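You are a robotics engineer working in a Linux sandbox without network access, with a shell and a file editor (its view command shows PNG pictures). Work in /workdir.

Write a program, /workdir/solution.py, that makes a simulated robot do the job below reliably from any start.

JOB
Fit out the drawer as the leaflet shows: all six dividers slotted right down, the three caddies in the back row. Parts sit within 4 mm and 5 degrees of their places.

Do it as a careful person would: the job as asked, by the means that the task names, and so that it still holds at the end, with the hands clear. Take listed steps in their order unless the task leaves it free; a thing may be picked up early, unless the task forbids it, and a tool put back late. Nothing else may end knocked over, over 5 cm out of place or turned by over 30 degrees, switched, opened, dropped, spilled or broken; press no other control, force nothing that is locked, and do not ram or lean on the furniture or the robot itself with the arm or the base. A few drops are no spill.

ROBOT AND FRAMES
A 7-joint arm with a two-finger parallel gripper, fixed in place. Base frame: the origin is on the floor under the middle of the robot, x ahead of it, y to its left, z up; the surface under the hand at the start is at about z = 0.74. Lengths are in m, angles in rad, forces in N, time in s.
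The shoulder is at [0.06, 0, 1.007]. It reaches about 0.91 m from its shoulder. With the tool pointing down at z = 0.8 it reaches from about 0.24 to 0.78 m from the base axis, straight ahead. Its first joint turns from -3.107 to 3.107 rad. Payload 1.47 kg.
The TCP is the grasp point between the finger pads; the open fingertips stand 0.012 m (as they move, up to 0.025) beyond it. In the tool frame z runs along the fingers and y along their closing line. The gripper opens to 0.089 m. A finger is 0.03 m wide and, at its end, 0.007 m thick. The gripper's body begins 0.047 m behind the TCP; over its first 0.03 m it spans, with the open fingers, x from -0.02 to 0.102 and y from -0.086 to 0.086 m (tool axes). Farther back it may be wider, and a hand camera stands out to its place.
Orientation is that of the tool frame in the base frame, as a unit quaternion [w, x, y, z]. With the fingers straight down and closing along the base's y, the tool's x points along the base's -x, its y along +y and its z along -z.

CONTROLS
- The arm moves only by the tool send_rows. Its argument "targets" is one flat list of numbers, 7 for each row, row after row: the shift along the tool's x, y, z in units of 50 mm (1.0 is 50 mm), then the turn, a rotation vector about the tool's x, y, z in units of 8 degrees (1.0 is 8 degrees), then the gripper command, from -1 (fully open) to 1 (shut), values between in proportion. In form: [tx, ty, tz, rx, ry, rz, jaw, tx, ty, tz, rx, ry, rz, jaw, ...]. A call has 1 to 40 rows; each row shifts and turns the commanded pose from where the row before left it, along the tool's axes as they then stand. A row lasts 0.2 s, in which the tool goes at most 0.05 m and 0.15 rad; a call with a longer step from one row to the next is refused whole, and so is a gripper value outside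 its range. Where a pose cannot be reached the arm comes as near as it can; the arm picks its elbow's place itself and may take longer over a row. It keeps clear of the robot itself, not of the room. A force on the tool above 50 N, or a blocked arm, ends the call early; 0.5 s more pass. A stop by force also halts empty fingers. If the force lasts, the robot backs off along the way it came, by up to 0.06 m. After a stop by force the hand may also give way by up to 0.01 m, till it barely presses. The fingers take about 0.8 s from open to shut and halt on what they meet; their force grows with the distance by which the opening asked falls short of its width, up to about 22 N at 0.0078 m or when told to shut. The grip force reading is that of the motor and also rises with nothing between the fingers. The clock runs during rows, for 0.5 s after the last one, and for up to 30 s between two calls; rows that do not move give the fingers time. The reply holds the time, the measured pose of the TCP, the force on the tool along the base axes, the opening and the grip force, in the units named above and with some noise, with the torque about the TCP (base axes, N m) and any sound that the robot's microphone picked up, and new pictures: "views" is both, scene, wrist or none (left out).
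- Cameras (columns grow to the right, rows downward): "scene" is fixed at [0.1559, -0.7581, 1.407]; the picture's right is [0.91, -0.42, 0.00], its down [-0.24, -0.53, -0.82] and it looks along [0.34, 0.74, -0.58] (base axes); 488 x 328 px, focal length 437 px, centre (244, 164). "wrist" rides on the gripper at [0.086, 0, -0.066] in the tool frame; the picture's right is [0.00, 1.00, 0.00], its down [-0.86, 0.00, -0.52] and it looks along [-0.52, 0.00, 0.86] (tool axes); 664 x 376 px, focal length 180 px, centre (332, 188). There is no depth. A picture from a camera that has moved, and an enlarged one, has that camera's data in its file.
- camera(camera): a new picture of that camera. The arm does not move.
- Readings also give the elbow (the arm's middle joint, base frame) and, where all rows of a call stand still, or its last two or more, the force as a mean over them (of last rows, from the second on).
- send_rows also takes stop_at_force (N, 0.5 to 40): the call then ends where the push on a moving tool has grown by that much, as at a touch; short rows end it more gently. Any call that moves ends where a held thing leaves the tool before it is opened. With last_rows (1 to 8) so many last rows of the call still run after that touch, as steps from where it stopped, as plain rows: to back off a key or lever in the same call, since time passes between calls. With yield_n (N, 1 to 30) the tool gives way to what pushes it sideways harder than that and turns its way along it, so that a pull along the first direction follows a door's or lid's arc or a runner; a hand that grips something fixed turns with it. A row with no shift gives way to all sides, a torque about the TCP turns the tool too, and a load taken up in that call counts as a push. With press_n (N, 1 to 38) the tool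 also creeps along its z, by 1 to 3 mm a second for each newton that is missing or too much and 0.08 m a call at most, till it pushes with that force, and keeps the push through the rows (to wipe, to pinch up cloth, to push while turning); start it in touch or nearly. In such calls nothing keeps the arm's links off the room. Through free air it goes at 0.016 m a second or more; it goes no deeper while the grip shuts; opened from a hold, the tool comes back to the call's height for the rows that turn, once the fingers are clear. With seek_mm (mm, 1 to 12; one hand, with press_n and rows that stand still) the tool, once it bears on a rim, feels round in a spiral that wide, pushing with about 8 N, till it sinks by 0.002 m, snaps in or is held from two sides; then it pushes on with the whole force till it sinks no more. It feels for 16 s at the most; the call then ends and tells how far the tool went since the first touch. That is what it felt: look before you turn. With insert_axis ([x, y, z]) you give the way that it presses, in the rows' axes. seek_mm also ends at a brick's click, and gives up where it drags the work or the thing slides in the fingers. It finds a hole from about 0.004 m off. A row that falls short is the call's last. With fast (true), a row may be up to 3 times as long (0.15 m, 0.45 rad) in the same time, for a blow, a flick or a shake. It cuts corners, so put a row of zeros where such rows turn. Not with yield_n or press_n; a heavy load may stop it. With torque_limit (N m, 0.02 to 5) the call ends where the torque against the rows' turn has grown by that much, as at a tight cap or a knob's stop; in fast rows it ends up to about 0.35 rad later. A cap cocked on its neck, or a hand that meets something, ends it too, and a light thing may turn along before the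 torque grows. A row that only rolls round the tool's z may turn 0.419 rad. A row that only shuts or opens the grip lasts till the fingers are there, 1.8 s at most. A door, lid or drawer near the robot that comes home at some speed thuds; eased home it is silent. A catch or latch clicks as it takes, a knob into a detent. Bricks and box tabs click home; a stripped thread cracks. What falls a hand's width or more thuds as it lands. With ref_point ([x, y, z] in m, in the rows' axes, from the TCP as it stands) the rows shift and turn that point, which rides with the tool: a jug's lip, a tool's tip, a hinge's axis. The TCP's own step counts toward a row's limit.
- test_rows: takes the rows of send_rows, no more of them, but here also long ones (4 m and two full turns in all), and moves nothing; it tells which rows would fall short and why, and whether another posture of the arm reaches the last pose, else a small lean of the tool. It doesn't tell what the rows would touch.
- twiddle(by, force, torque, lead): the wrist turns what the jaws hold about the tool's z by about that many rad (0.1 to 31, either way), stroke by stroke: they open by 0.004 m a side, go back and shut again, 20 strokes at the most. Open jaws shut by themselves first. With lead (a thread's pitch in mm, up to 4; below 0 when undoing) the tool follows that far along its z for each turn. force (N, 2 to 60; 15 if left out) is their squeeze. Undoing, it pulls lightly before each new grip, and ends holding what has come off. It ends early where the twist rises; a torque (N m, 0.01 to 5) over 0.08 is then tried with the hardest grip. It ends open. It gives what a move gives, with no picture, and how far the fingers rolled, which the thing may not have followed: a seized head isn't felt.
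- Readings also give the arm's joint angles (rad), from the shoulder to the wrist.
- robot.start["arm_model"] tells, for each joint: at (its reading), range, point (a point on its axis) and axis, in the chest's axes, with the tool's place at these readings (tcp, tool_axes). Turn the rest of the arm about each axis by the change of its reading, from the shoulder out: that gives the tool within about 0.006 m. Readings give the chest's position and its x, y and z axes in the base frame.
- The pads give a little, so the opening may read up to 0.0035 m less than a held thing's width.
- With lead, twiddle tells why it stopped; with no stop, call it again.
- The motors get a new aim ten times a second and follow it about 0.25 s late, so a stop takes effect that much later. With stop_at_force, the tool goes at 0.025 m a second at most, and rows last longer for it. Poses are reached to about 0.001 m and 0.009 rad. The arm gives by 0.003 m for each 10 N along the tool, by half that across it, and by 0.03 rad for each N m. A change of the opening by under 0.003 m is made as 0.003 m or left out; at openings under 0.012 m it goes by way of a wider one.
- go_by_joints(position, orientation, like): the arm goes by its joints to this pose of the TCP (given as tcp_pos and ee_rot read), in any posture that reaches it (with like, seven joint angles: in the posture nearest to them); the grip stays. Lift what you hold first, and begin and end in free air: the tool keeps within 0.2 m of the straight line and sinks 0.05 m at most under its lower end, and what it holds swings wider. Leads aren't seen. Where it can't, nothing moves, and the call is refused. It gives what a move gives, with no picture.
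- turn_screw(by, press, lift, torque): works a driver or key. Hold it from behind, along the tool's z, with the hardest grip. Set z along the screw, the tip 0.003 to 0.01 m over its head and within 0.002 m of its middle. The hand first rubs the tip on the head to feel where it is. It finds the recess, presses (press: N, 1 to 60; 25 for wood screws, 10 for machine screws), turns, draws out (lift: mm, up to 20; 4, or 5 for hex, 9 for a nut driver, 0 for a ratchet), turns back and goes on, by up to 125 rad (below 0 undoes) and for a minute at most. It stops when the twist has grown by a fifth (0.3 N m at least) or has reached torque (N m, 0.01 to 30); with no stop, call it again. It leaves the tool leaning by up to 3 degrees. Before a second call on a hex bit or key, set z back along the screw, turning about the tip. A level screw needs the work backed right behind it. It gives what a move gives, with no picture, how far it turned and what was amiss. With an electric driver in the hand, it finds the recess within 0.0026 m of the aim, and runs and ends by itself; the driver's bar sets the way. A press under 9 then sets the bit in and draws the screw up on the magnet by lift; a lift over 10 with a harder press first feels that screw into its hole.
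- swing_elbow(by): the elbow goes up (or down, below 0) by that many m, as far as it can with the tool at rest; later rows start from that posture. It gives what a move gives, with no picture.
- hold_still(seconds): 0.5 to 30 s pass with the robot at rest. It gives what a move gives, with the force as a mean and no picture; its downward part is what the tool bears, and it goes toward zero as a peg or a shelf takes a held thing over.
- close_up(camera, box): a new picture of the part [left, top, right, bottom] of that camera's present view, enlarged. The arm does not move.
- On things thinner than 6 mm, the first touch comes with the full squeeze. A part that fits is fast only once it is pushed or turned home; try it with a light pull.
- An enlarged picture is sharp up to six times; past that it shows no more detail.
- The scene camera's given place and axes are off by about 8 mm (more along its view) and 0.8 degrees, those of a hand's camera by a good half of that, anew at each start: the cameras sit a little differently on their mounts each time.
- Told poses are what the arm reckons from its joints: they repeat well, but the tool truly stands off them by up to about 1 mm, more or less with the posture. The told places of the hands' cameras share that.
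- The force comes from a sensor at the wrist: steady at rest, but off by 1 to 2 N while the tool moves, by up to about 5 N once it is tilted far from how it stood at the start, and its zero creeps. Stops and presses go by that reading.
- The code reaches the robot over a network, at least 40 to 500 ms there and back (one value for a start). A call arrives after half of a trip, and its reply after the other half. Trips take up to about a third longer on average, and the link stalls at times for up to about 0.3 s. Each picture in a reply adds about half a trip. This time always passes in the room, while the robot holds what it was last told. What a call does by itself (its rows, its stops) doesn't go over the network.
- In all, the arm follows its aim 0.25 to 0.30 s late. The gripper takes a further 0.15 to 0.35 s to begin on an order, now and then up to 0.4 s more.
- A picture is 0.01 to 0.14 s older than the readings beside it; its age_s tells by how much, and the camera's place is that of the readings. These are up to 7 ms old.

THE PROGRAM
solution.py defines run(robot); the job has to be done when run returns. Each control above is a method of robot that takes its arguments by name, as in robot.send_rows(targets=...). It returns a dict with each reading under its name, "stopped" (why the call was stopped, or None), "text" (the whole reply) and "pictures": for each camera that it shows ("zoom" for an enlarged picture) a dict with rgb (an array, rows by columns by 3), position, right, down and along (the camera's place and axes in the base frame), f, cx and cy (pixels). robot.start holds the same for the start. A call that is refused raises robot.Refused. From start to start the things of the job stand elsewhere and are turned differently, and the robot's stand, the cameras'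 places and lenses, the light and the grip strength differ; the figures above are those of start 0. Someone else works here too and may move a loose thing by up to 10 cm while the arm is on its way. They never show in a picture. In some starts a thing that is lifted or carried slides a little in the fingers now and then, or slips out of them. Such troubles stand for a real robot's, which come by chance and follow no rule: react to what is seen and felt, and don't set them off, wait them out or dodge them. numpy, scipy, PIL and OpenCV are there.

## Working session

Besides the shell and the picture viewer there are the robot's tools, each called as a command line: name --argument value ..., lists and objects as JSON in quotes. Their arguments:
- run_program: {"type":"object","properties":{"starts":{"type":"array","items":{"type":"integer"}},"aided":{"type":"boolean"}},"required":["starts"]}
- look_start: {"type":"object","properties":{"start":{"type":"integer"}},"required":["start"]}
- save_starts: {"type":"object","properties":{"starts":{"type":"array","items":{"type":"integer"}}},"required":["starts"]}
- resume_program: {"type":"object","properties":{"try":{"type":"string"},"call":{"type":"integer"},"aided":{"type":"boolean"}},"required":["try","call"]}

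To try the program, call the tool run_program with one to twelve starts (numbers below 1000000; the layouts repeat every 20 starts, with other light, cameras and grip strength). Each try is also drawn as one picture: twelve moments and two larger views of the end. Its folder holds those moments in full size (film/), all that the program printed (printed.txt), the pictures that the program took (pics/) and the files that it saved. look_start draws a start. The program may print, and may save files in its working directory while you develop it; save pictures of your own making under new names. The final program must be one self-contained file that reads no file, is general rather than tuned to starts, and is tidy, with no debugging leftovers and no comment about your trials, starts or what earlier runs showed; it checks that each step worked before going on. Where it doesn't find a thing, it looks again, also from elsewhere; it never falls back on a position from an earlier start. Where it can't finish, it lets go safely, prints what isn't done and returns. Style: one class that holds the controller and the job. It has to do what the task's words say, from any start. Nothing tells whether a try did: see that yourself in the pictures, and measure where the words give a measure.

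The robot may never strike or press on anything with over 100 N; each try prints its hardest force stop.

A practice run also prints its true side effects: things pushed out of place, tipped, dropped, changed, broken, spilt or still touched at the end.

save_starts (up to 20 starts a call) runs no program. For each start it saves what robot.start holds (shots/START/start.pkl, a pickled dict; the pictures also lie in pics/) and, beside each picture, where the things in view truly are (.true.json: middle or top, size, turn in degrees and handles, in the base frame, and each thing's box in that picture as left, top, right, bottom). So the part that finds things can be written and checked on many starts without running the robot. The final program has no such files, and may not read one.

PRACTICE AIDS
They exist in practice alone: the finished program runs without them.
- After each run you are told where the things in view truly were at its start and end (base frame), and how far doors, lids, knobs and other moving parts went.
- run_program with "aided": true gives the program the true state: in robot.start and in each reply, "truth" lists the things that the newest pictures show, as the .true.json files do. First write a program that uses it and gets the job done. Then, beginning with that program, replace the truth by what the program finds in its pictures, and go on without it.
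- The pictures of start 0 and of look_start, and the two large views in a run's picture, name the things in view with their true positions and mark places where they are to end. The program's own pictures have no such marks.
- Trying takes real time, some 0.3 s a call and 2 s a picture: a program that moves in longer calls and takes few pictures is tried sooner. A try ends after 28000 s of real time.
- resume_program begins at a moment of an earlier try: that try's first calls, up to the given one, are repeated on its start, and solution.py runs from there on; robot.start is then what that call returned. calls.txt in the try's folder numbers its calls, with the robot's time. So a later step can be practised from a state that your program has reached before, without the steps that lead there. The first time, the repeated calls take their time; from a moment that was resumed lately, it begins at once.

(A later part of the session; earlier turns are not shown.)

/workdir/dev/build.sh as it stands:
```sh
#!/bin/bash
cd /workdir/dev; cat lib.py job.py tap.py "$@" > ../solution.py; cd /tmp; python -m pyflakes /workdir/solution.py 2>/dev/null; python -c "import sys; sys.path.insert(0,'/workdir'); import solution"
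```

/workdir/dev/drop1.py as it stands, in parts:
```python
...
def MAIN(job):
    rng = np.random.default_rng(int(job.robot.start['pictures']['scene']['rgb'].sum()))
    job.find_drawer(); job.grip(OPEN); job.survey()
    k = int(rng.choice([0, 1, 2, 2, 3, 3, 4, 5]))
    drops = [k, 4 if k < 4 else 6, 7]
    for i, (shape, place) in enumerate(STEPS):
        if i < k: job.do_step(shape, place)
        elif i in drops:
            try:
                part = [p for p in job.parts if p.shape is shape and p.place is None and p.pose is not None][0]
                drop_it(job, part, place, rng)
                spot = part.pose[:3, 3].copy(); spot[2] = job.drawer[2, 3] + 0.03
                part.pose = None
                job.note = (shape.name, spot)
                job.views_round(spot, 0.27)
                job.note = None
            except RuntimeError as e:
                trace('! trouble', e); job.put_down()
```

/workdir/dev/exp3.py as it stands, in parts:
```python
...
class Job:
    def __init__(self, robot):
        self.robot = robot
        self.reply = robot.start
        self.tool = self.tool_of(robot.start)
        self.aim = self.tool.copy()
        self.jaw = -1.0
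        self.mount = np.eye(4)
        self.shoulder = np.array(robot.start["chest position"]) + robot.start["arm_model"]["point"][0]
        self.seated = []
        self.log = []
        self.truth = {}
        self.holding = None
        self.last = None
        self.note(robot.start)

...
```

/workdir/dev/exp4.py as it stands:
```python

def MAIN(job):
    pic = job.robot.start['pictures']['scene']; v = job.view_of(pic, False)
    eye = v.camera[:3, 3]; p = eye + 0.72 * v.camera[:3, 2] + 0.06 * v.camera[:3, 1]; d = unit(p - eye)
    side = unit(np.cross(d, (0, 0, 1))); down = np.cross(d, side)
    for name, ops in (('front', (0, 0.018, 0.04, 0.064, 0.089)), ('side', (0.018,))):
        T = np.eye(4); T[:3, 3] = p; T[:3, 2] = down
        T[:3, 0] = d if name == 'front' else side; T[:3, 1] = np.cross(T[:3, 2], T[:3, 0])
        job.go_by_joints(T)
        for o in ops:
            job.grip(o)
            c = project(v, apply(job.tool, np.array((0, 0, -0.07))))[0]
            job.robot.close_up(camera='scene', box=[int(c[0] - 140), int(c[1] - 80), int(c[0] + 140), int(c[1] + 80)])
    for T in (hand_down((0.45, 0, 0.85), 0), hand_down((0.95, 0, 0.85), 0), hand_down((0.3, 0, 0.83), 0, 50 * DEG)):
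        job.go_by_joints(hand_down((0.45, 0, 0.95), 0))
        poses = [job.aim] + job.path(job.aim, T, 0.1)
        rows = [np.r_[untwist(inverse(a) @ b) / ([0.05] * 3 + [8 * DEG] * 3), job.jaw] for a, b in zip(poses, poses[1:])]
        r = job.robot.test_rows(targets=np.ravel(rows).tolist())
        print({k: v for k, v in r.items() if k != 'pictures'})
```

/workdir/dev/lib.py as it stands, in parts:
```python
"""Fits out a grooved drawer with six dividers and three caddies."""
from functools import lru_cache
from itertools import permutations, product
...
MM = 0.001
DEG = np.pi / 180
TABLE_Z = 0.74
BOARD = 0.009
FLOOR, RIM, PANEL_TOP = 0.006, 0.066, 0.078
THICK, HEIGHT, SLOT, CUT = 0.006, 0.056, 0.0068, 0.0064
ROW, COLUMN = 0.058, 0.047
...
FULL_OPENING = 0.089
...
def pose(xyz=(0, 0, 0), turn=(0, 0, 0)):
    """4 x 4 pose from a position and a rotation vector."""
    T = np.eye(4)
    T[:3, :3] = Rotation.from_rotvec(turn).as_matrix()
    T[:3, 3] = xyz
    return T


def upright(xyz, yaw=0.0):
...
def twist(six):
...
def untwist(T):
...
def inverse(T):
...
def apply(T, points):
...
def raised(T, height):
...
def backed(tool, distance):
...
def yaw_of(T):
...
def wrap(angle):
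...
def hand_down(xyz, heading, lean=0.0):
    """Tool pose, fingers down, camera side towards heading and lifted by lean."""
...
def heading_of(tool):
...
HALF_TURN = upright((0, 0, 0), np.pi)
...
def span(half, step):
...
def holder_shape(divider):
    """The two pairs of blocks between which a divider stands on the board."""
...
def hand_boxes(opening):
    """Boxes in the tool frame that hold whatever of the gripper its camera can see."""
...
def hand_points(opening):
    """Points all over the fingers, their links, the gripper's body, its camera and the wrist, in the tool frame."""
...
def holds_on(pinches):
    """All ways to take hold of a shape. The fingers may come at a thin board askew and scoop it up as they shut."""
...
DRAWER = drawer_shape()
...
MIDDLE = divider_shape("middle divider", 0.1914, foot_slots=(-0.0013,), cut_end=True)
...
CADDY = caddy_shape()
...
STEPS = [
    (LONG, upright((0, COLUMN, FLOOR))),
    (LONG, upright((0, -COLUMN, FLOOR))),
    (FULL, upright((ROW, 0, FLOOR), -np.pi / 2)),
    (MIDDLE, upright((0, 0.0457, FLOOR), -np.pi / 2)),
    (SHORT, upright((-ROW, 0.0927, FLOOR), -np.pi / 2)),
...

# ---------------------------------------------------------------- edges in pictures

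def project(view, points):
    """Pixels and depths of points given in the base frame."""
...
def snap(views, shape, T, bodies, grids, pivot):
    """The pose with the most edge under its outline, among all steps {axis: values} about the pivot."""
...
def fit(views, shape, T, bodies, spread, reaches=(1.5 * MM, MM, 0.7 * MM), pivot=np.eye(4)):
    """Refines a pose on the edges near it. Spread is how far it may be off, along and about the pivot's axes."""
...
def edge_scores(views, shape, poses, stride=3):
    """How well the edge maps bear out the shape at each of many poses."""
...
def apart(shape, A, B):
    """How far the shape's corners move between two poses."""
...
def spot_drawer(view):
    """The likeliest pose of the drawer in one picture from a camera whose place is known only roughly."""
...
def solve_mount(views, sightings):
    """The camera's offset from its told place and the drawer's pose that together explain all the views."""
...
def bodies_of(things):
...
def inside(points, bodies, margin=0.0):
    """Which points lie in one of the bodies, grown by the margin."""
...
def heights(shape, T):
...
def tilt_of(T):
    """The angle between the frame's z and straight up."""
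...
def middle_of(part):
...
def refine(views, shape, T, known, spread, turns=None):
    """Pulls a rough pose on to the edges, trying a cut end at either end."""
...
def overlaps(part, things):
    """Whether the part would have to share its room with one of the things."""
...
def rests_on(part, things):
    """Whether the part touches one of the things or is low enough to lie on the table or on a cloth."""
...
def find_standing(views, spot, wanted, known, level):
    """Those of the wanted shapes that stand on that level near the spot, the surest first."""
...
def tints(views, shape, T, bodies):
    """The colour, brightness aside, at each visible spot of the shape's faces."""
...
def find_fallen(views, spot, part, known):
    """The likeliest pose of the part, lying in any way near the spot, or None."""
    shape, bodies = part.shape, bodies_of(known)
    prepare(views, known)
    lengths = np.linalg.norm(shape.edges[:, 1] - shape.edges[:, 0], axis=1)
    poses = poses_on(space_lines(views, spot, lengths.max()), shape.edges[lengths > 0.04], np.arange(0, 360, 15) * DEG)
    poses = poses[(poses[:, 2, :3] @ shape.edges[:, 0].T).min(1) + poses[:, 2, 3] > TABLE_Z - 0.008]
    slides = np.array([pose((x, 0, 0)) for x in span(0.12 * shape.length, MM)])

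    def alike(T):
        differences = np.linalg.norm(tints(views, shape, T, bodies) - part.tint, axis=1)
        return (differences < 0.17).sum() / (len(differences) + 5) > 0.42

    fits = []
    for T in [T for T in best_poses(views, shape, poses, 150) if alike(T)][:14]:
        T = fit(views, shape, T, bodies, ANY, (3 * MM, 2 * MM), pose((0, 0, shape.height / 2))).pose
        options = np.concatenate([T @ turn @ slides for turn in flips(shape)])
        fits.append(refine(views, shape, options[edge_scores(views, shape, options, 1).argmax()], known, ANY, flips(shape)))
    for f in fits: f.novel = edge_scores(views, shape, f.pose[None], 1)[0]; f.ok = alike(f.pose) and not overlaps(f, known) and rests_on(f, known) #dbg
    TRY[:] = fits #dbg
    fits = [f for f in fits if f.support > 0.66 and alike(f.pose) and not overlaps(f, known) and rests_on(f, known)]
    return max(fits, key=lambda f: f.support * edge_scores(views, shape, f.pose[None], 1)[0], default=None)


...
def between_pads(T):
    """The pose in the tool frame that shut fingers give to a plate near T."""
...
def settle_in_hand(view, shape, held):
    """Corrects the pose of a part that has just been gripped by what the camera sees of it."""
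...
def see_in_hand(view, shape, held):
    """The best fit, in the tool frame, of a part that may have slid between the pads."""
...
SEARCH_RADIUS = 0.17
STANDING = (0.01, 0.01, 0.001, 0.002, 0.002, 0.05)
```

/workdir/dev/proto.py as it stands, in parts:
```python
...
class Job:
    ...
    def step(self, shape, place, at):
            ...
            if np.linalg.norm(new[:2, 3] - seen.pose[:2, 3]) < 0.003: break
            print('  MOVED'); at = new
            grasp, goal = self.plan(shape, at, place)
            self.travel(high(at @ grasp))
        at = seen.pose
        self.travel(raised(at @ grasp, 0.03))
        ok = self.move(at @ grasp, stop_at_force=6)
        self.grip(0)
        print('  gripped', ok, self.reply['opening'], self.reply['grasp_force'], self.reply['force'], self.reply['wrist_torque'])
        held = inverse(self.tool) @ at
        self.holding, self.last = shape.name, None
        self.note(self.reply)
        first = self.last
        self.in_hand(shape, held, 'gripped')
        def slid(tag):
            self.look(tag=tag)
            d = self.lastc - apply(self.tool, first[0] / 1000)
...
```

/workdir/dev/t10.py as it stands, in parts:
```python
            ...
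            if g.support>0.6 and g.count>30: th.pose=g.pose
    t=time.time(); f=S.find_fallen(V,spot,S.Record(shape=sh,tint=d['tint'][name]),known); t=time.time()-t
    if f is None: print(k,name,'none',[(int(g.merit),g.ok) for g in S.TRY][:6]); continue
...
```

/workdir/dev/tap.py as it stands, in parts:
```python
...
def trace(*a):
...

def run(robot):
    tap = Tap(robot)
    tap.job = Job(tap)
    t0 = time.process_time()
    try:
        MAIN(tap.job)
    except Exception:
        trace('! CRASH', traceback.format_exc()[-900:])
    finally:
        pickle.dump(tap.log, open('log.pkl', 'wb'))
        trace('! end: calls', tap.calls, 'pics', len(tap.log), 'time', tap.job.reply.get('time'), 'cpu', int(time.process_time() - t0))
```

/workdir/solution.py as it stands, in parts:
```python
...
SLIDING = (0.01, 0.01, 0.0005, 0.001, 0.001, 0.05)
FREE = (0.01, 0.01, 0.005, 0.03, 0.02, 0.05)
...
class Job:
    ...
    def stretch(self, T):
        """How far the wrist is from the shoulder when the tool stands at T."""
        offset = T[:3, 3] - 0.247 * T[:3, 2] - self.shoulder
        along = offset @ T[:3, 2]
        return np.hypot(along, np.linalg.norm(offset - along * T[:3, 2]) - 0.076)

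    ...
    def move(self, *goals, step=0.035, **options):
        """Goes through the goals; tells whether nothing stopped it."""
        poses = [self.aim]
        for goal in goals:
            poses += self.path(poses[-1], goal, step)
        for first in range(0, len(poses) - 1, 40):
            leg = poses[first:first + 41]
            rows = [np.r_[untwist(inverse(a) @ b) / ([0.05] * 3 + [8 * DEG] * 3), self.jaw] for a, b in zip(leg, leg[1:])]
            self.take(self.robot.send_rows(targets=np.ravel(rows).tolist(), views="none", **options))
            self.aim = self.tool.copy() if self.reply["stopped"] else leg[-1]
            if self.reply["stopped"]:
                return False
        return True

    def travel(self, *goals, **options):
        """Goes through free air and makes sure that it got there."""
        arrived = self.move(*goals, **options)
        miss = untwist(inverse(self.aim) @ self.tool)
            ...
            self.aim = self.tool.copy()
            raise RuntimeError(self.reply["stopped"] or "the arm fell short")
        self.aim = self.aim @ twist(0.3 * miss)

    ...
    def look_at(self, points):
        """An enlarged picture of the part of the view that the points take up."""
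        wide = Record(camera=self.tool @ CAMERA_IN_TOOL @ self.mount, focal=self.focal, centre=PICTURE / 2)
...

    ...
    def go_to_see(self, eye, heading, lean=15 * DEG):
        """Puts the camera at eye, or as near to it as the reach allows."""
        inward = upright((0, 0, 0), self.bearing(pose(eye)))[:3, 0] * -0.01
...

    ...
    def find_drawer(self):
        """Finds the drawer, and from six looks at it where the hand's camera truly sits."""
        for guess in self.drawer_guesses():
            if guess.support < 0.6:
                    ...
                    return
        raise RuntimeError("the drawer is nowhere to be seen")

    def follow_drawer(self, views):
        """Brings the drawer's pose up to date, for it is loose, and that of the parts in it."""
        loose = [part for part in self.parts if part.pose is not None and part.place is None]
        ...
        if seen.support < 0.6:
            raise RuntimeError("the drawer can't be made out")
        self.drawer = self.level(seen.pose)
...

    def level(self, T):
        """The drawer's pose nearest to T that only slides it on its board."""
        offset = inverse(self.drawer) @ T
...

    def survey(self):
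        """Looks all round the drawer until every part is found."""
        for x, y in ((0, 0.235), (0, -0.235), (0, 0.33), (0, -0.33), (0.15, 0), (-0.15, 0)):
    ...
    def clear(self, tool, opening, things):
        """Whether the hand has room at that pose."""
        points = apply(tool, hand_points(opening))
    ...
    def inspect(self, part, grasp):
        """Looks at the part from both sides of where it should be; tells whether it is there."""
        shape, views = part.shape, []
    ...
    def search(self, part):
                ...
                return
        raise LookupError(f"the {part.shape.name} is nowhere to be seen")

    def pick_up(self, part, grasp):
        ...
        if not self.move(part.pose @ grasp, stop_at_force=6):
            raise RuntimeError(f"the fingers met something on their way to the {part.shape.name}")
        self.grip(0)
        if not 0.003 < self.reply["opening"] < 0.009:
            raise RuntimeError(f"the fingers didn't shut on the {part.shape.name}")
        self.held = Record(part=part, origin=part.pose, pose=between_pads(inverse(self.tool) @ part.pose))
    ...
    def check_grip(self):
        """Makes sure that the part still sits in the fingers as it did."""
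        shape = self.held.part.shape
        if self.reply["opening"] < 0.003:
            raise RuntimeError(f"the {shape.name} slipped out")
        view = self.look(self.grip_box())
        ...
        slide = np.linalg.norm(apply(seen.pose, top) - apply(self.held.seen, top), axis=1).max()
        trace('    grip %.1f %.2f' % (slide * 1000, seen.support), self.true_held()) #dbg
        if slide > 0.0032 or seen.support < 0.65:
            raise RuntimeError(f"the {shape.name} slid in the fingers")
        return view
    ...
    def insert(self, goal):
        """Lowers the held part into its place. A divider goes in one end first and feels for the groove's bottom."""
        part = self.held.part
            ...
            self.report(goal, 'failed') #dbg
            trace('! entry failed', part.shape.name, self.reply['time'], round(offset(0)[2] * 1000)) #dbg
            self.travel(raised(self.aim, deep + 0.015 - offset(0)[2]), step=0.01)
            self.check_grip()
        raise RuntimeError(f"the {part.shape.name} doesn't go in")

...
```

View /workdir/v/a.png

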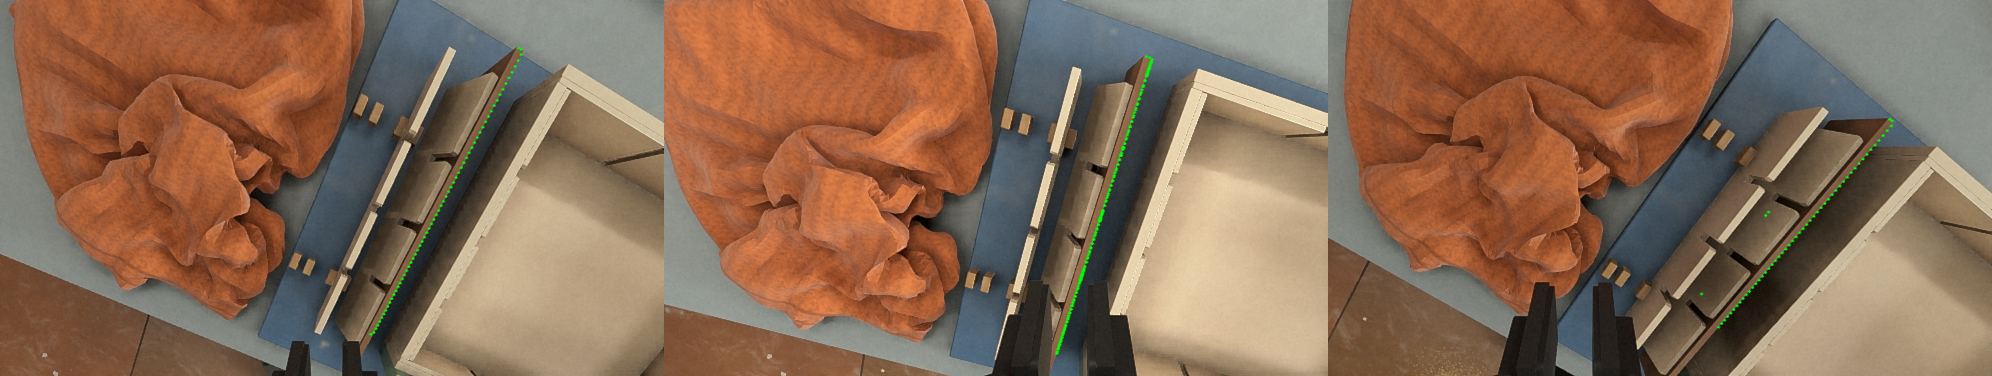

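```bash
cd /workdir/dev; cat > job.py <<'EOF'


# ---------------------------------------------------------------- the job

CAMERA_IN_TOOL = pose((0.0863, 0, -0.066)) @ pose(turn=(0, -0.5439, 0)) @ pose(turn=(0, 0, np.pi / 2))
PICTURE = np.array([664, 376])
OPEN = 0.018
CARRY = 0.11
REACH = 0.63
MAX_TILT = 61 * DEG
ATTEMPTS = 14
WOOD = np.array([-0.28, -0.28])
CALIBRATION_POSES = [(0, 0, 0.25, 0, 0), (0, 0.18, 0.22, 0, 15), (0, 0, 0.22, 70, 10), (-0.03, 0, 0.18, 0, 35),
                     (0, 0, 0.22, -70, 10), (0, -0.18, 0.22, 0, 15)]
LOOKOUTS = [(0, 0.235), (0, -0.235), (0, 0.33), (0, -0.33), (0.15, 0), (-0.15, 0)]

# Where a part can be left in between, in the drawer's frame: standing on a wall, or on two crossing dividers.
WALLS = [upright((0.02, 0.145, RIM)), upright((0.02, -0.145, RIM)), upright((0.125, 0, RIM), np.pi / 2),
         upright((-0.124, 0, RIM), np.pi / 2)]
CROSSING = upright((0, COLUMN, FLOOR + HEIGHT))


class Job:
    """The robot's controller and the job. A RuntimeError spoils one attempt; a LookupError ends the job."""

    def __init__(self, robot):
        self.robot = robot
        self.take(robot.start)
        self.aim = self.tool.copy()
        self.jaw = -1.0
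        self.shoulder = np.array(robot.start["chest position"]) + robot.start["arm_model"]["point"][0]
        self.focal = robot.start["pictures"]["wrist"]["f"]
        self.mount = np.eye(4)
        self.drawer = None
        self.holders = []
        self.parts = [Record(shape=shape, pose=None, lost=True, stand=None, place=None, tint=WOOD, rests=[])
                      for shape, _ in STEPS]
        self.held = None

    # ------------------------------------------------------------ moving

    def take(self, reply):
        w, x, y, z = reply["ee_rot"]
        self.reply, self.tool = reply, pose(reply["tcp_pos"], Rotation.from_quat([x, y, z, w]).as_rotvec())

    def bearing(self, T):
        return np.arctan2(T[1, 3] - self.shoulder[1], T[0, 3] - self.shoulder[0])

    def wrist_angle(self, T):
        return wrap(heading_of(T) - self.bearing(T))

    def stretch(self, T):
        """How far the wrist is from the shoulder when the tool stands at T."""
        offset = T[:3, 3] - 0.247 * T[:3, 2] - self.shoulder
        along = offset @ T[:3, 2]
        return np.hypot(along, np.linalg.norm(offset - along * T[:3, 2]) - 0.076)

    def path(self, goals, step=0.035, turn_step=0.12):
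        """Poses through the goals. The tool turns the way that doesn't wind up the wrist."""
        poses = [goals[0]]
        for a, b in zip(goals, goals[1:]):
            turn = self.wrist_angle(b) - self.wrist_angle(a) + wrap(self.bearing(b) - self.bearing(a))
            rest, shift = untwist(inverse(upright((0, 0, 0), turn) @ a) @ b)[3:], b[:3, 3] - a[:3, 3]
            count = int(max(np.linalg.norm(shift) / step, (abs(turn) + np.linalg.norm(rest)) / turn_step)) + 1
            for k in np.arange(1, count + 1) / count:
                poses.append(upright((0, 0, 0), k * turn) @ a @ pose(turn=k * rest))
                poses[-1][:3, 3] = a[:3, 3] + k * shift
        return poses

    def rows(self, poses):
        units = [0.05] * 3 + [8 * DEG] * 3
        return [float(value) for a, b in zip(poses, poses[1:]) for value in (*untwist(inverse(a) @ b) / units, self.jaw)]

    def reachable(self, *goals):
        try:
            reply = self.robot.test_rows(targets=self.rows(self.path([self.aim, *goals], 0.25, 0.5)))
        except self.robot.Refused:
            return False
        trace('    test_rows', reply['text'][:160].replace('\n', ' ')) #dbg
        return "every row is in reach" in reply["text"]

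    def move(self, *goals, step=0.035, **options):
        """Goes through the goals; tells whether nothing stopped it."""
        poses = self.path([self.aim, *goals], step)
        for first in range(0, len(poses) - 1, 40):
            leg = poses[first:first + 41]
            self.take(self.robot.send_rows(targets=self.rows(leg), views="none", **options))
            self.aim = self.tool.copy() if self.reply["stopped"] else leg[-1]
            if self.reply["stopped"]:
                return False
        return True

    def travel(self, *goals, **options):
        """Goes through free air and makes sure that it got there."""
        arrived = self.move(*goals, **options)
        miss = untwist(inverse(self.aim) @ self.tool)
        if not arrived or np.abs(miss[:3]).max() > 4 * MM or np.abs(miss[3:]).max() > 0.04:
            self.aim = self.tool.copy()
            raise RuntimeError(self.reply["stopped"] or "the arm fell short")
        self.aim = self.aim @ twist(0.3 * miss)

    def route(self, start, end, load=None):
        """The way from start to end on which the hand, and a part that it holds, pass over everything."""
        points = hand_points(OPEN)[::7]
        if load:
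            points = np.r_[points, apply(load.pose, load.part.shape.edges[:, 0])]
        top = max(heights(thing.shape, thing.pose).max() for thing in self.things(load and load.part))
        hang = max(T[2, 3] - apply(T, points)[:, 2].min() for T in self.path([start, end], 1.0, 0.2))
        return [raised(T, max(top + (0.03 if load else 0.045) + hang - T[2, 3], 0)) for T in (start, end)] + [end]

    def go_over(self, T):
        self.travel(*self.route(self.aim, T, self.held))

    def go_by_joints(self, T):
        x, y, z, w = Rotation.from_matrix(T[:3, :3]).as_quat()
        like = [float(q) for q in (self.bearing(T), -0.2, 0, 2.0, 0, 1.3, -self.wrist_angle(T))]
        self.take(self.robot.go_by_joints(position=T[:3, 3].tolist(), orientation=[w, x, y, z], like=like))
        self.aim = self.tool.copy()

    def grip(self, opening):
        self.jaw = float(1 - 2 * opening / FULL_OPENING)
        self.take(self.robot.send_rows(targets=[0.0] * 6 + [self.jaw], views="none"))

    # ------------------------------------------------------------ looking

    def view_of(self, picture, on_hand=True):
        axes = np.array([picture[key] for key in ("right", "down", "along")]).T
        told = pose(picture["position"], Rotation.from_matrix(axes).as_rotvec())
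        tool = told @ inverse(CAMERA_IN_TOOL)
        return Record(image=cv2.GaussianBlur(picture["rgb"].astype(np.float32), (0, 0), 0.7), told=told, tool=tool,
                      camera=told @ self.mount if on_hand else told, focal=picture["f"],
                      centre=np.array([picture["cx"], picture["cy"]]) - 0.5,
                      bodies=[(hand_boxes(self.reply["opening"]), tool)] * on_hand)

    def look(self, box=None):
        if box is None:
            return self.view_of(self.robot.camera(camera="wrist")["pictures"]["wrist"])
        return self.view_of(self.robot.close_up(camera="wrist", box=[int(b) for b in box])["pictures"]["zoom"])

    def look_at(self, points):
        """An enlarged picture of the part of the view that the points take up."""
        wide = Record(camera=self.tool @ CAMERA_IN_TOOL @ self.mount, focal=self.focal, centre=PICTURE / 2)
        pixels = np.clip(project(wide, points)[0], 0, PICTURE)
        middle, half = (pixels.max(0) + pixels.min(0)) / 2, (pixels.max(0) - pixels.min(0)) / 2 + 12
        half = PICTURE * np.clip((half / PICTURE).max(), 0.15, 0.5)
        middle = np.clip(middle, half, PICTURE - half)
        return self.look(np.r_[middle - half, middle + half])

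    def go_to_see(self, eye, heading):
        """Puts the camera at eye, or as near to it as the reach allows."""
        inward = upright((0, 0, 0), self.bearing(pose(eye)))[:3, 0] * -0.01
        options = [(lean + 4 * k, hand_down(eye + k * inward, heading, lean * DEG) @ pose(-CAMERA_IN_TOOL[:3, 3]))
                   for k in range(25) for lean in range(15, 56, 5)]
        self.go_over(min(options, key=lambda option: option[0] + 1e5 * max(self.stretch(option[1]) - REACH, 0))[1])

    def views_round(self, spot):
        """Three pictures of the spot's surroundings, from different places."""
        frame, views = upright(spot, self.bearing(pose(spot))), []
        for x, y in ((-0.03, 0), (0.04, -0.08), (0.04, 0.08)):
            eye = apply(frame, np.array((x, y, 0.24)))
            self.go_to_see(eye, self.bearing(pose(eye)))
            views.append(self.look_at(apply(frame, np.array([(-0.14, 0, 0), (0.14, 0, 0), (0, -0.2, 0), (0, 0.2, 0)]))))
        return views

    def things(self, but=None):
        """The drawer, the holders on its board and the parts whose places are known."""
        parts = [part for part in self.parts if part is not but and not part.lost]
        return [Record(shape=DRAWER, pose=self.drawer)] + self.holders + parts

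    # ------------------------------------------------------------ finding the drawer and the parts

    def drawer_guesses(self):
        for name, picture in self.robot.start["pictures"].items():
            yield spot_drawer(self.view_of(picture, on_hand=name == "wrist"))
        height = self.robot.start["tcp_pos"][2]
        for bearing in np.array((0, 45, -45, 90, -90)) * DEG:
            self.go_by_joints(upright((0, 0, height), bearing) @ hand_down((0.4, 0, 0), 0, 30 * DEG))
            yield spot_drawer(self.look())

    def find_drawer(self):
        """Finds the drawer, and from six looks at it where the hand's camera truly sits."""
        for guess in self.drawer_guesses():
            if guess.support < 0.6:
                continue
            frame = upright((*guess.pose[:2, 3], TABLE_Z + BOARD), self.bearing(guess.pose))
            views, sightings = [], []
            for k, (x, y, z, turn, lean) in enumerate(CALIBRATION_POSES):
                T = frame @ hand_down((x, y, z), turn * DEG, lean * DEG)
                if k:
                    self.move(T)
                else:
                    self.go_by_joints(T)
                view = self.look()
                seen = spot_drawer(view)
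                if seen.support > 0.65 and np.linalg.norm(seen.pose[:3, 3] - frame[:3, 3]) < 0.08:
                    views.append(view)
                    sightings.append(seen)
                elif not k:
                    break
            if len(views) >= 4:
                mount, drawer, quality = solve_mount(views, sightings)
                trace('cal', len(views), round(quality, 2), untwist(mount) * 1000, untwist(drawer) * 1000) #dbg
                if quality > 0.7:
                    self.mount, self.drawer = mount, drawer
                    return
        raise LookupError("the drawer is nowhere to be seen")

    def follow_drawer(self, views):
        """Brings the drawer's pose up to date, for it is loose, and that of the parts in it."""
        bodies = bodies_of(self.things(self.held and self.held.part)[1:])
        guess = snap(views, DRAWER, self.drawer, bodies, {0: span(0.005, MM), 1: span(0.005, MM)}, np.eye(4))
        seen = fit(views, DRAWER, guess, bodies, SLIDING)
        if seen.support < 0.6:
            guess = spot_drawer(views[0])
            seen = fit(views, DRAWER, self.level(guess.pose), [], SLIDING, (0.004, 0.002, MM)) if guess.support else guess
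        trace('    drawer', untwist(inverse(self.drawer) @ seen.pose) * 1000, '%.2f %d' % (seen.support, seen.count)) #dbg
        if seen.support < 0.6:
            raise RuntimeError("the drawer can't be made out")
        self.drawer = self.level(seen.pose)
        for part in self.parts:
            if part.place is not None:
                part.pose = self.drawer @ part.place

    def level(self, T):
        """The drawer's pose nearest to T that only slides it on its board."""
        offset = inverse(self.drawer) @ T
        return self.drawer @ upright((*offset[:2, 3], 0), yaw_of(offset))

    def lookouts(self):
        return [apply(self.drawer, np.array((x, y, HEIGHT))) for x, y in LOOKOUTS]

    def survey(self):
        """Looks all round the drawer until every part is found."""
        for spot in self.lookouts():
            missing = [part for part in self.parts if part.lost]
            if not missing:
                return
            views = self.views_round(spot)
            found = find_standing(views, spot, [part.shape for part in missing], self.things(), self.drawer[2, 3])
            for seen in found:
                part = next(part for part in missing if part.lost and part.shape is seen.shape)
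                part.pose, part.stand, part.lost = seen.pose, seen.pose, False
                part.tint = np.median(tints(views, part.shape, part.pose, bodies_of(found)), axis=0)
                if part.shape is not CADDY:
                    self.holders.append(Record(shape=holder_shape(part.shape), pose=part.pose))
                trace('found', seen.shape.name, untwist(inverse(self.drawer) @ seen.pose) * 1000, '%.2f' % seen.support, part.tint) #dbg

    def inspect(self, part):
        """Looks at the part from both sides of where it should be; tells whether it is there."""
        shape, views = part.shape, []
        frame = upright(middle_of(part), yaw_of(part.pose))
        if abs(wrap(yaw_of(frame) - self.bearing(frame))) > np.pi / 2:
            frame = frame @ HALF_TURN
        for side in (-1, 1):
            self.go_to_see(apply(frame, np.array((0.3 * shape.length, side * 0.05, 0.2))), yaw_of(frame))
            views.append(self.look_at(apply(part.pose, shape.points)))
        others = self.things(part)
        grids = {0: span(0.005, MM), 1: span(0.005, MM), 2: span(0.004, MM)}
        seen = refine(views, shape, snap(views, shape, part.pose, bodies_of(others), grids, np.eye(4)), others, FREE)
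        trace('  inspect', untwist(inverse(part.pose) @ seen.pose) * 1000, '%.2f %d' % (seen.support, seen.count), 'at', untwist(inverse(self.drawer) @ seen.pose)[:3] * 1000, 'tilt', round(tilt_of(seen.pose) / DEG)) #dbg
        part.lost = seen.support < 0.65
        if not part.lost:
            part.pose = seen.pose
        return not part.lost

    def search(self, part):
        """Finds a part that fell or was moved: first round where it last was, then all round the drawer."""
        spots = self.lookouts()
        if part.pose is not None:
            last = np.r_[middle_of(part)[:2], self.drawer[2, 3] + HEIGHT / 2]
            spots = [last] + sorted(spots, key=lambda spot: np.linalg.norm(spot - last))
        for spot in spots:
            views = self.views_round(spot)
            self.follow_things(views)
            self.note = (part.shape.name, spot) #dbg
            known = self.things()
            found = [seen for level in (0, FLOOR, -BOARD)
                     for seen in find_standing(views, spot, [part.shape], known, self.drawer[2, 3] + level)]
            found += find_fallen(views, spot, part, known)
            trace('  search', [(round(f.support, 2), int(f.merit), round(novelty(views, f), 2)) for f in found]) #dbg
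            for seen in sorted(found, key=lambda seen: -novelty(views, seen))[:1]:
                part.pose = seen.pose
                if self.inspect(part):
                    return
        raise LookupError(f"the {part.shape.name} is nowhere to be seen")

    def follow_things(self, views):
        """Brings up to date the poses of the drawer and the loose parts, as far as the views show them."""
        with suppress(RuntimeError):
            self.follow_drawer(views)
        for part in self.parts:
            if not part.lost and part.place is None:
                seen = fit(views, part.shape, part.pose, bodies_of(self.things(part)), NUDGED, (3 * MM, 2 * MM, MM))
                if seen.support > 0.7 and seen.count > len(part.shape.points) / 2:
                    part.pose = seen.pose

    # ------------------------------------------------------------ planning

    def clear(self, tool, opening, things, floor):
        """Whether the hand has room at that pose."""
        points = apply(tool, hand_points(opening))
        return points[:, 2].min() > floor and not inside(points, bodies_of(things), MM).any()

    def plan(self, part, place):
        """For a part that stands: the tool's pose on it and which way round it is to go in. None if there is no way."""
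        shape, options, floor = part.shape, [], self.drawer[2, 3]
        if tilt_of(part.pose) > 15 * DEG:
            return None
        turns = [np.eye(4)] + [HALF_TURN] * (not shape.cut_end)
        for lean, side, along, turn in product((0, 10, 20, 30, 40, 45), turns, (0, 0.021, 0.03)[:1 + 2 * (shape is MIDDLE)], turns):
            grasp = side @ hand_down((along, 0, shape.height - shape.grip_depth), 0, lean * DEG)
            tools = part.pose @ grasp, self.drawer @ place @ turn @ grasp
            stretch = max(self.stretch(raised(T, height)) for T in tools for height in (0, CARRY))
            cost = lean + 1000 * along + 5000 * max(stretch - REACH, 0) + 3 * sum(self.wrist_angle(T) ** 2 for T in tools)
            options.append((cost, grasp, place @ turn, tools))
        for cost, grasp, goal, (take, put) in sorted(options, key=lambda option: option[0]):
            if self.clear(take, OPEN, self.things(), floor) and self.clear(put, OPEN, self.things(part), floor):
                trace('  plan', shape.name, round(cost), untwist(grasp)[:3] * 1000, 'lean', round(np.arccos(-grasp[2, 2]) / DEG)) #dbg
                return grasp, goal
        return None

    def resting_places(self, part):
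        """Where a fallen part may be left, each with its cost: upright if possible, else ready to be turned again."""
        shape = part.shape
        if shape is CADDY:
            stands = [other.stand for other in self.parts if other.shape is CADDY and other.stand is not None]
            spots, ways = stands + [self.drawer @ CROSSING], [(0, np.eye(4))]
            ways += [(150, pose(turn=turn) @ pose((0, 0, -shape.rim / 2))) for turn in np.eye(3)[:2] * np.pi / 2]
            turns = [upright((0, 0, 0), k * np.pi / 2) for k in range(4)]
        else:
            spots, turns = [self.drawer @ wall for wall in WALLS], [np.eye(4), HALF_TURN]
            ways = [(0, np.eye(4))] + [(150, pose(turn=(s * np.pi / 2, 0, 0)) @ pose((0, 0, -HEIGHT / 2))) for s in (-1, 1)]
        places = []
        for spot, turn, (cost, way) in product(spots, turns, ways):
            T = spot @ turn @ way
            rest = Record(shape=shape, pose=raised(T, spot[2, 3] - heights(shape, T).min()), cost=cost)
            rest.cost += 60 * sum(apart(shape, rest.pose, before) < 0.02 for before in part.rests)
            is_free = not inside(apply(raised(rest.pose, 2 * MM), shape.skin), bodies_of(self.things(part)), MM).any()
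            if is_free and apart(shape, rest.pose, part.pose) > 0.02:
                places.append(rest)
        return places

    def has_way(self, tool, opening, part, things):
        """Whether a tilted hand can come to that pose and leave it, keeping off cloths and the leaflet behind the drawer."""
        body = apply(inverse(self.drawer) @ tool, hand_points(opening)[hand_points(opening)[:, 2] < -0.047])
        if (body[:, 2] < np.maximum(0.03, 2 * (body[:, 0] - 0.18))).any():
            return False
        floor, others = min(self.drawer[2, 3], heights(part.shape, part.pose).min()), [t for t in things if t is not part]
        ways = [backed(tool, d) for d in (0, 0.015, 0.03, BACK)] + [raised(backed(tool, BACK), h) for h in (0.02, 0.05)]
        return (all(self.clear(T, opening, things, floor) for T in ways)
                and all(self.clear(raised(tool, h), opening, others, floor) for h in (0.01, 0.025, 0.05)))

    def plan_rescue(self, part):
        """A hold on a part that lies awkwardly, and where to leave it with that hold. None if there is no way."""
        holds, rests, options = holds_on(part.shape.pinches), self.resting_places(part), []
        takes = part.pose @ np.array([hold.approach for hold in holds])
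        grasps, costs = np.array([hold.grasp for hold in holds]), np.array([hold.cost for hold in holds])
        for rest in rests:
            tilts = np.arccos(np.clip(-np.array([takes, rest.pose @ grasps])[..., 2, 2], -1, 1))
            totals = costs + rest.cost + 25 * (tilts ** 2).sum(0)
            options += [(totals[k], k, rest) for k in np.flatnonzero(tilts.max(0) < MAX_TILT)]
        can_take = lru_cache(None)(lambda k: self.has_way(takes[k], holds[k].opening, part, self.things()))
        refusals = 0
        for cost, k, rest in sorted(options, key=lambda option: option[0]):
            hold, take, put = holds[k], takes[k], rest.pose @ holds[k].grasp
            if max(self.stretch(take), self.stretch(put)) > REACH or not can_take(k):
                continue
            if self.has_way(put, round(hold.width + 0.01, 3), rest, self.things(part) + [rest]):
                load = Record(part=part, pose=inverse(hold.grasp))
                if self.reachable(*self.route(self.aim, backed(take, BACK)), take, *self.route(take, put, load)):
                    trace('  rescue cost', round(cost), 'rest', rest.cost, untwist(inverse(self.drawer) @ rest.pose)[:3] * 1000, 'w', round(hold.width * 1000), 'open', hold.opening, 'tilts', [round(180 - tilt_of(T) / DEG) for T in (take, put)], 'tcp', hold.grasp[:3, 3] * 1000, 'z', hold.grasp[:3, 2]) #dbg
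                    return hold, rest.pose
                refusals += 1
                if refusals > 60:
                    break
        return None

    # ------------------------------------------------------------ handling

    def take_hold(self, part, grasp, opening, *way):
        """Goes down the way gently and shuts the fingers on the part."""
        self.grip(opening)
        self.go_over(way[0])
        if not self.move(*way[1:], stop_at_force=6):
            self.travel(way[-2], step=0.01)
            raise RuntimeError(f"the fingers met something on their way to the {part.shape.name}")
        self.grip(0)
        self.held = Record(part=part, origin=part.pose, rest=None, pose=inverse(grasp))
        if self.reply["opening"] < 0.003:
            raise RuntimeError(f"the fingers didn't shut on the {part.shape.name}")

    def pick_up(self, part, grasp):
        self.take_hold(part, grasp, OPEN, part.pose @ raised(grasp, BACK), part.pose @ grasp)
        self.held.pose = between_pads(inverse(self.tool) @ part.pose)
        view = self.look(self.grip_box())
        self.held.pose = settle_in_hand(view, part.shape, self.held.pose)
        self.held.seen = see_in_hand(view, part.shape, self.held.pose).pose
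        self.travel(raised(self.aim, 0.02), step=0.01)
        self.travel(raised(self.aim, max(self.drawer[2, 3] + CARRY - heights(part.shape, self.held_pose()).min(), 0)))
        self.check_grip()

    def rescue(self, part, hold, rest):
        """Lifts a part that lies awkwardly, to be put down at rest."""
        take = part.pose @ hold.approach
        self.take_hold(part, hold.grasp, hold.opening, raised(backed(take, BACK), 0.02), backed(take, BACK), take)
        trace('    shut', self.reply['opening'], self.reply['force']) #dbg
        self.held.rest = rest
        part.rests.append(rest)
        self.travel(raised(self.aim, 0.04), step=0.005)
        trace('    lifted', self.reply['opening'], self.reply['force']) #dbg
        self.look() #dbg

    def held_pose(self):
        return self.tool @ self.held.pose

    def grip_box(self):
        return (166, 0, 498, 188) if self.held.part.shape.length > 0.15 else (133, 30, 531, 255)

    def check_grip(self):
        """Makes sure that the part still sits in the fingers as it did."""
        shape = self.held.part.shape
        if self.reply["opening"] < 0.003:
            raise RuntimeError(f"the {shape.name} slipped out")
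        view = self.look(self.grip_box())
        seen = see_in_hand(view, shape, self.held.seen)
        top = np.array([(x, 0, shape.height) for x in (0, min(shape.length / 2, 0.1) * np.sign(seen.pose[0, 0]))])
        slide = np.linalg.norm(apply(seen.pose, top) - apply(self.held.seen, top), axis=1).max()
        trace('    grip %.1f %.2f' % (slide * 1000, seen.support), self.true_held()) #dbg
        if slide > 0.0032 or seen.support < 0.65:
            raise RuntimeError(f"the {shape.name} slid in the fingers")
        return view

    def true_held(self): #dbg
        L = [apply(inverse(self.held_pose()), np.array(t['centre'])) * 1000 for t in self.robot.truth or [] if t['name'].endswith(self.held.part.shape.name)] #dbg
        return min(L, key=np.linalg.norm) if L else '' #dbg

    def insert(self, goal):
        """Lowers the held part into its place. A divider goes in one end first and feels for the groove's bottom."""
        part = self.held.part
        half, deep = part.shape.length / 2, RIM - FLOOR
        tilt, lead = (0, 0) if part.shape is CADDY else (0.031, 0.0015)

        def at(depth, along, tilt=0.0):
            end = pose((along - half, aside, deep - depth), (0, -tilt, 0))
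            return self.drawer @ goal @ end @ pose((half, 0, 0)) @ inverse(self.held.pose)

        def offset(x):
            return apply(inverse(self.drawer @ goal) @ self.held_pose(), np.array((x, 0, 0))) - (x, 0, 0)

        for aside in np.array((0, 0.7, -0.7)) * MM:
            for height in (CARRY - RIM, 0.008):
                self.travel(at(-height, lead, tilt))
                close = self.check_grip()
                self.follow_drawer([self.look(), close])
            self.travel(at(-0.003, lead, tilt))
            self.report(goal, 'above') #dbg
            entered, along = self.move(at(0.004, lead, tilt), step=0.002, stop_at_force=5), -0.8 * lead
            if entered and lead and not self.move(at(0.004, along, tilt), step=0.0004, stop_at_force=3):
                along = offset(-half)[0] + 0.4 * MM
            self.report(goal, 'pushed') #dbg
            if entered and self.move(at(0.004, along), at(0.01, 0.7 * along), step=0.002, stop_at_force=6):
                self.report(goal, 'entered') #dbg
                self.check_grip()
                for limit in (8, 16):
                    if offset(0)[2] > 0.0015:
                        self.move(at(deep + 0.003, 0.7 * along), step=0.005, stop_at_force=limit)
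                        self.report(goal, 'down') #dbg
                if offset(0)[2] < 0.008:
                    return self.let_go(self.drawer @ goal)
            self.report(goal, 'failed') #dbg
            trace('! entry failed', part.shape.name, self.reply['time'], round(offset(0)[2] * 1000)) #dbg
            self.travel(raised(self.aim, deep + 0.015 - offset(0)[2]), step=0.01)
            self.check_grip()
        raise RuntimeError(f"the {part.shape.name} doesn't go in")

    def report(self, goal, tag): #dbg
        half = self.held.part.shape.length / 2 #dbg
        P = inverse(self.drawer @ goal) @ self.held_pose(); R = (self.drawer @ goal)[:3, :3] #dbg
        ends = apply(P, np.array([(-half, 0, 0), (half, 0, 0)])) - [(-half, 0, 0), (half, 0, 0)] #dbg
        trace('    %-8s' % tag, 'A', ends[0] * 1000, 'B', ends[1] * 1000, 'F', np.array(self.reply['force']) @ R, 'T', np.array(self.reply['wrist_torque']) @ R) #dbg

    def state(self): #dbg
        return dict(note=getattr(self, 'note', None), held=self.held and (self.held.part.shape.name, self.held.pose), parts=[(p.shape.name, None if p.lost else p.pose) for p in self.parts], tool=self.tool) #dbg

    def let_go(self, where):
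        self.grip(min(self.reply["opening"] + 0.012, FULL_OPENING))
        self.held.part.pose, self.held = where, None
        self.travel(backed(self.aim, BACK), step=0.015)

    def parking_place(self):
        """Where to stand a part that has slid in the fingers: where it came from, or else on a wall of the drawer."""
        held, now = self.held, self.held_pose()
        if apart(held.part.shape, raised(held.origin, now[2, 3] - held.origin[2, 3]), now) < 0.02:
            return held.origin
        spots = [rest.pose for rest in self.resting_places(held.part) if tilt_of(rest.pose) < 0.1] + [held.origin] * (held.part.shape is CADDY)
        return min(spots, default=held.origin,
                   key=lambda T: apart(held.part.shape, T, now) + 50 * max(self.stretch(T @ inverse(held.pose)) - REACH, 0))

    def put_down(self):
        """Leaves the hand empty."""
        if self.held and self.reply["opening"] < 0.003:
            self.held.part.pose, self.held.part.lost, self.held = self.held_pose(), True, None
        if self.held:
            spot = self.parking_place() if self.held.rest is None else self.held.rest
            tool, self.held.rest = spot @ inverse(self.held.pose), None
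            self.go_over(raised(tool, BACK))
            self.move(raised(tool, -0.012), step=0.005, stop_at_force=8)
            trace('    set down', untwist(inverse(spot) @ self.held_pose())[:3] * 1000, self.reply['opening'], self.reply['force']) #dbg
            self.let_go(spot)
        if abs(self.reply["opening"] - OPEN) > 0.004:
            self.grip(OPEN)

    # ------------------------------------------------------------ the steps

    def is_home(self, part, place):
        corners = part.shape.edges[:, 0]
        gaps = [np.abs(apply(inverse(self.drawer @ place @ twin) @ part.pose, corners) - corners).max(0)
                for twin in [np.eye(4)] + [HALF_TURN] * (not part.shape.cut_end)]
        trace('  home?', min(gaps, key=np.max) * 1000) #dbg
        return any((gap < (0.003, 0.003, 0.002)).all() for gap in gaps)

    def do_step(self, shape, place):
        """Puts the nearest spare part of that shape in its place, and sees that it is there."""
        part = min((part for part in self.parts if part.shape is shape and part.place is None),
                   key=lambda part: np.inf if part.pose is None else np.linalg.norm(middle_of(part) - (self.drawer @ place)[:3, 3]))
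        reason = "it keeps slipping"
        for _ in range(ATTEMPTS):
            try:
                self.put_down()
                if part.lost or not self.inspect(part):
                    self.search(part)
                if self.is_home(part, place):
                    part.place, part.pose = place, self.drawer @ place
                    return
                if plan := self.plan(part, place):
                    grasp, goal = plan
                    self.pick_up(part, grasp)
                    self.insert(goal)
                elif plan := self.plan_rescue(part):
                    self.rescue(part, *plan)
                else:
                    raise LookupError(f"the fingers can't get at the {shape.name}")
            except (RuntimeError, self.robot.Refused) as trouble:
                reason = trouble
                trace('! trouble', self.reply['time'], shape.name, str(trouble)[:80]) #dbg
        raise LookupError(f"the {shape.name} could not be put in: {reason}")

    def withdraw(self):
        """Leaves what the hand holds on something firm and lifts the hand clear."""
        with suppress(RuntimeError, self.robot.Refused):
            self.put_down()
        with suppress(RuntimeError, self.robot.Refused):
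            if self.held:
                self.move(raised(self.aim, -0.2), stop_at_force=5)
                self.let_go(self.held_pose())
            self.move(raised(self.aim, max(TABLE_Z + 0.2 - self.aim[2, 3], 0)))

    def run(self):
        done = 0
        try:
            self.find_drawer()
            self.grip(OPEN)
            with suppress(RuntimeError):
                self.survey()
            for shape, place in STEPS:
                self.do_step(shape, place)
                done += 1
            print("All six dividers and three caddies are in their places.")
        except (LookupError, self.robot.Refused) as trouble:
            self.withdraw()
            print(f"Stopped: {trouble}. Not put in: {', '.join(shape.name for shape, _ in STEPS[done:])}.")
EOF
python - <<'EOF'
s=open('lib.py').read()
s=s.replace("from functools import lru_cache","from contextlib import suppress\nfrom functools import lru_cache")
s=s.replace('''    """The likeliest pose of the part, lying in any way near the spot, or None."""''','''    """Poses in which the part may lie, in any way, near the spot."""''')
s=s.replace('''    fits = [f for f in fits if f.support > 0.66 and alike(f.pose) and not overlaps(f, known) and rests_on(f, known)]
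    return max(fits, key=lambda f: f.support * edge_scores(views, shape, f.pose[None], 1)[0], default=None)
''','''    return [f for f in fits if f.support > 0.66 and alike(f.pose) and not overlaps(f, known) and rests_on(f, known)]


def novelty(views, found):
    """How well a fit explains edges that the known things don't."""
    return found.support * edge_scores(views, found.shape, found.pose[None], 1)[0]
''')
s=s.replace("STANDING = (","BACK = 0.045\nSLIDING = (0.01, 0.01, 0.0005, 0.001, 0.001, 0.05)\nFREE = (0.01, 0.01, 0.005, 0.03, 0.02, 0.05)\nNUDGED = (0.003, 0.003, 0.003, 0.03, 0.03, 0.03)\nSTANDING = (")
open('lib.py','w').write(s)
t=open('t10.py').read()
t=t.replace("known); t=time.time()-t","known); f=max(f,key=lambda f:S.novelty(V,f),default=None); t=time.time()-t")
open('t10.py','w').write(t)
t=open('tap.py').read()
t=t.replace("def run(robot):","def MAIN(job):\n    job.run()\n\n\ndef run(robot):")
open('tap.py','w').write(t)
EOF
./build.sh
```

```text
(no output)
```

```bash
cd /workdir/dev; cat > t14.py <<'EOF'
import sys, pickle, time, types, numpy as np, os
os.chdir('/tmp'); sys.path.insert(0,'/workdir'); sys.path.insert(0,'/workdir/dev')
import solution as S
S.trace=lambda *a: print('     ',*a)
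BY={s.name:s for s in S.SHAPES}
D=pickle.load(open('/workdir/dev/drops.pkl','rb')); P=pickle.load(open('/workdir/dev/dropposes.pkl','rb'))
sel=[int(a) for a in sys.argv[1:]]
def make(k):
    d=D[k]; e=d['es'][0]; name,spot=e['note']; sh=BY[name]
    j=S.Job.__new__(S.Job); j.drawer=e['drawer']; j.holders=d['holders']; j.held=None; j.shoulder=np.array([0.06,0,1.007]); j.aim=j.tool=e['tool']
    j.parts=[S.Record(shape=BY[n],pose=T,lost=T is None,stand=T,place=None,rests=[]) for n,T in e['parts']]
    for i,p in enumerate([p for p in j.parts if p.shape is S.CADDY]): p.stand=j.drawer@S.upright((-0.105+0.0935*i,-0.284,0),np.pi/2)
    part=[p for p in j.parts if p.lost and p.shape is sh][-1]; part.pose=P[k]; part.lost=False
    j.reachable=lambda *g: True
    places=[pl for s,pl in S.STEPS if s is sh and not any(not p.lost and p is not part and np.linalg.norm(p.pose[:3,3]-(j.drawer@pl)[:3,3])<0.01 for p in j.parts)]
    return j,part,places[0]
if __name__=='__main__':
  for k in sel or sorted(P):
    if k==3: continue
    j,part,place=make(k)
    L=S.inverse(j.drawer)@part.pose
    print(k,part.shape.name,'mid',np.round(S.apply(S.inverse(j.drawer),S.middle_of(part))*1000),'x',L[:3,0],'z',L[:3,2])
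    for n in range(4):
        t=time.time()
        if j.plan(part,place): break
        r=j.plan_rescue(part)
        if not r: print('      NO WAY %.1fs'%(time.time()-t)); break
        part.pose=r[1]; part.rests.append(r[1])
EOF
python - <<'EOF'
import pickle,sys,numpy as np; sys.path.insert(0,'/workdir/dev')
import lib as S
D=pickle.load(open('/workdir/dev/drops.pkl','rb'))
e=D[0]['es'][0]
for n,T in e['parts']:
    if T is not None: print(n,np.round(S.untwist(S.inverse(e['drawer'])@T),3))
EOF
python t14.py | cut -c1-190
```

```text
long divider [-0.     0.047  0.006  0.     0.     0.   ]
long divider [ 0.    -0.047  0.006  0.     0.     0.   ]
full-width divider [ 0.058  0.     0.006  0.    -0.    -1.571]
caddy [-0.012 -0.285  0.    -0.002  0.    -1.57 ]
caddy [ 0.104 -0.285  0.     0.    -0.002 -1.569]
caddy [-0.128 -0.285  0.    -0.002  0.002 -1.572]
middle divider [-0.     0.046  0.006  0.    -0.    -1.571]
short divider [-0.058  0.093  0.006  0.    -0.    -1.571]
0 short divider mid [ -55. -177.   45.] x [-0.43  0.39  0.82] z [-0.8  -0.58 -0.14]
        rescue cost 61 rest 0 [125.     0.    66.01] w 6 open 0.02 tilts [53, 45] tcp [37.77  0.   57.77] z [-0.71 -0.   -0.71]
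        plan short divider 15 [ 0.   0.  44.5] lean 0
1 caddy mid [  12. -105.   44.] x [-0.03  1.   -0.  ] z [0. 0. 1.]
        plan caddy 6 [ 0.  0. 73.] lean 0
2 caddy mid [ 49. -75.  88.] x [ 0.03 -0.01 -1.  ] z [-0.76  0.65 -0.03]
        rescue cost 21 rest 0 [ 0.   47.   62.08] w 6 open 0.014 tilts [47, 45] tcp [-11.28   0.    71.28] z [ 0.71  0.   -0.71]
        plan caddy 6 [ 0.  0. 73.] lean 0
4 short divider mid [  1. -40.   8.] x [-0.02  1.    0.05] z [-1.   -0.02  0.03]
        rescue cost 173 rest 150 [ 20.   117.    69.06] w 56 open 0.064 tilts [4, 0] tcp [ 18.   -19.83  28.  ] z [0. 1. 0.]
        rescue cost 157 rest 150 [ 20.   173.    69.06] w 56 open 0.064 tilts [0, 0] tcp [ 0.   -9.33 28.  ] z [0. 1. 0.]
        rescue cost 40 rest 0 [ 20.   145.    66.03] w 6 open 0.05 tilts [45, 0] tcp [ 0.   0.  46.5] z [ 0.  0. -1.]
        plan short divider 8 [ 0.   0.  44.5] lean 0
5 caddy mid [  35. -178.  100.] x [-0.65  0.74  0.16] z [ 0.   -0.21  0.98]
        plan caddy 1 [ 0.  0. 73.] lean 0
6 long divider mid [ -6. 122.  69.] x [ 0.97 -0.01 -0.24] z [ 0.24 -0.01  0.97]
        rescue cost -19 rest 0 [ 20. 145.  66.] w 6 open 0.014 tilts [14, 0] tcp [ 0.   0.  46.5] z [ 0.  0. -1.]
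        plan long divider 0 [ 0.   0.  44.5] lean 0
7 short divider mid [  40. -163.   27.] x [ 1. -0. -0.] z [0.   0.37 0.93]
      NO WAY 2.6s
8 caddy mid [ 71. -55.  45.] x [ 0.95 -0.3  -0.  ] z [0. 0. 1.]
        plan caddy 0 [ 0.  0. 73.] lean 0Traceback (most recent call last):
  File "/workdir/dev/t14.py", line 20, in <module>
    j,part,place=make(k)
                 ~~~~^^^
  File "/workdir/dev/t14.py", line 16, in make
    return j,part,places[0]
                  ~~~~~~^^^
IndexError: list index out of range
```

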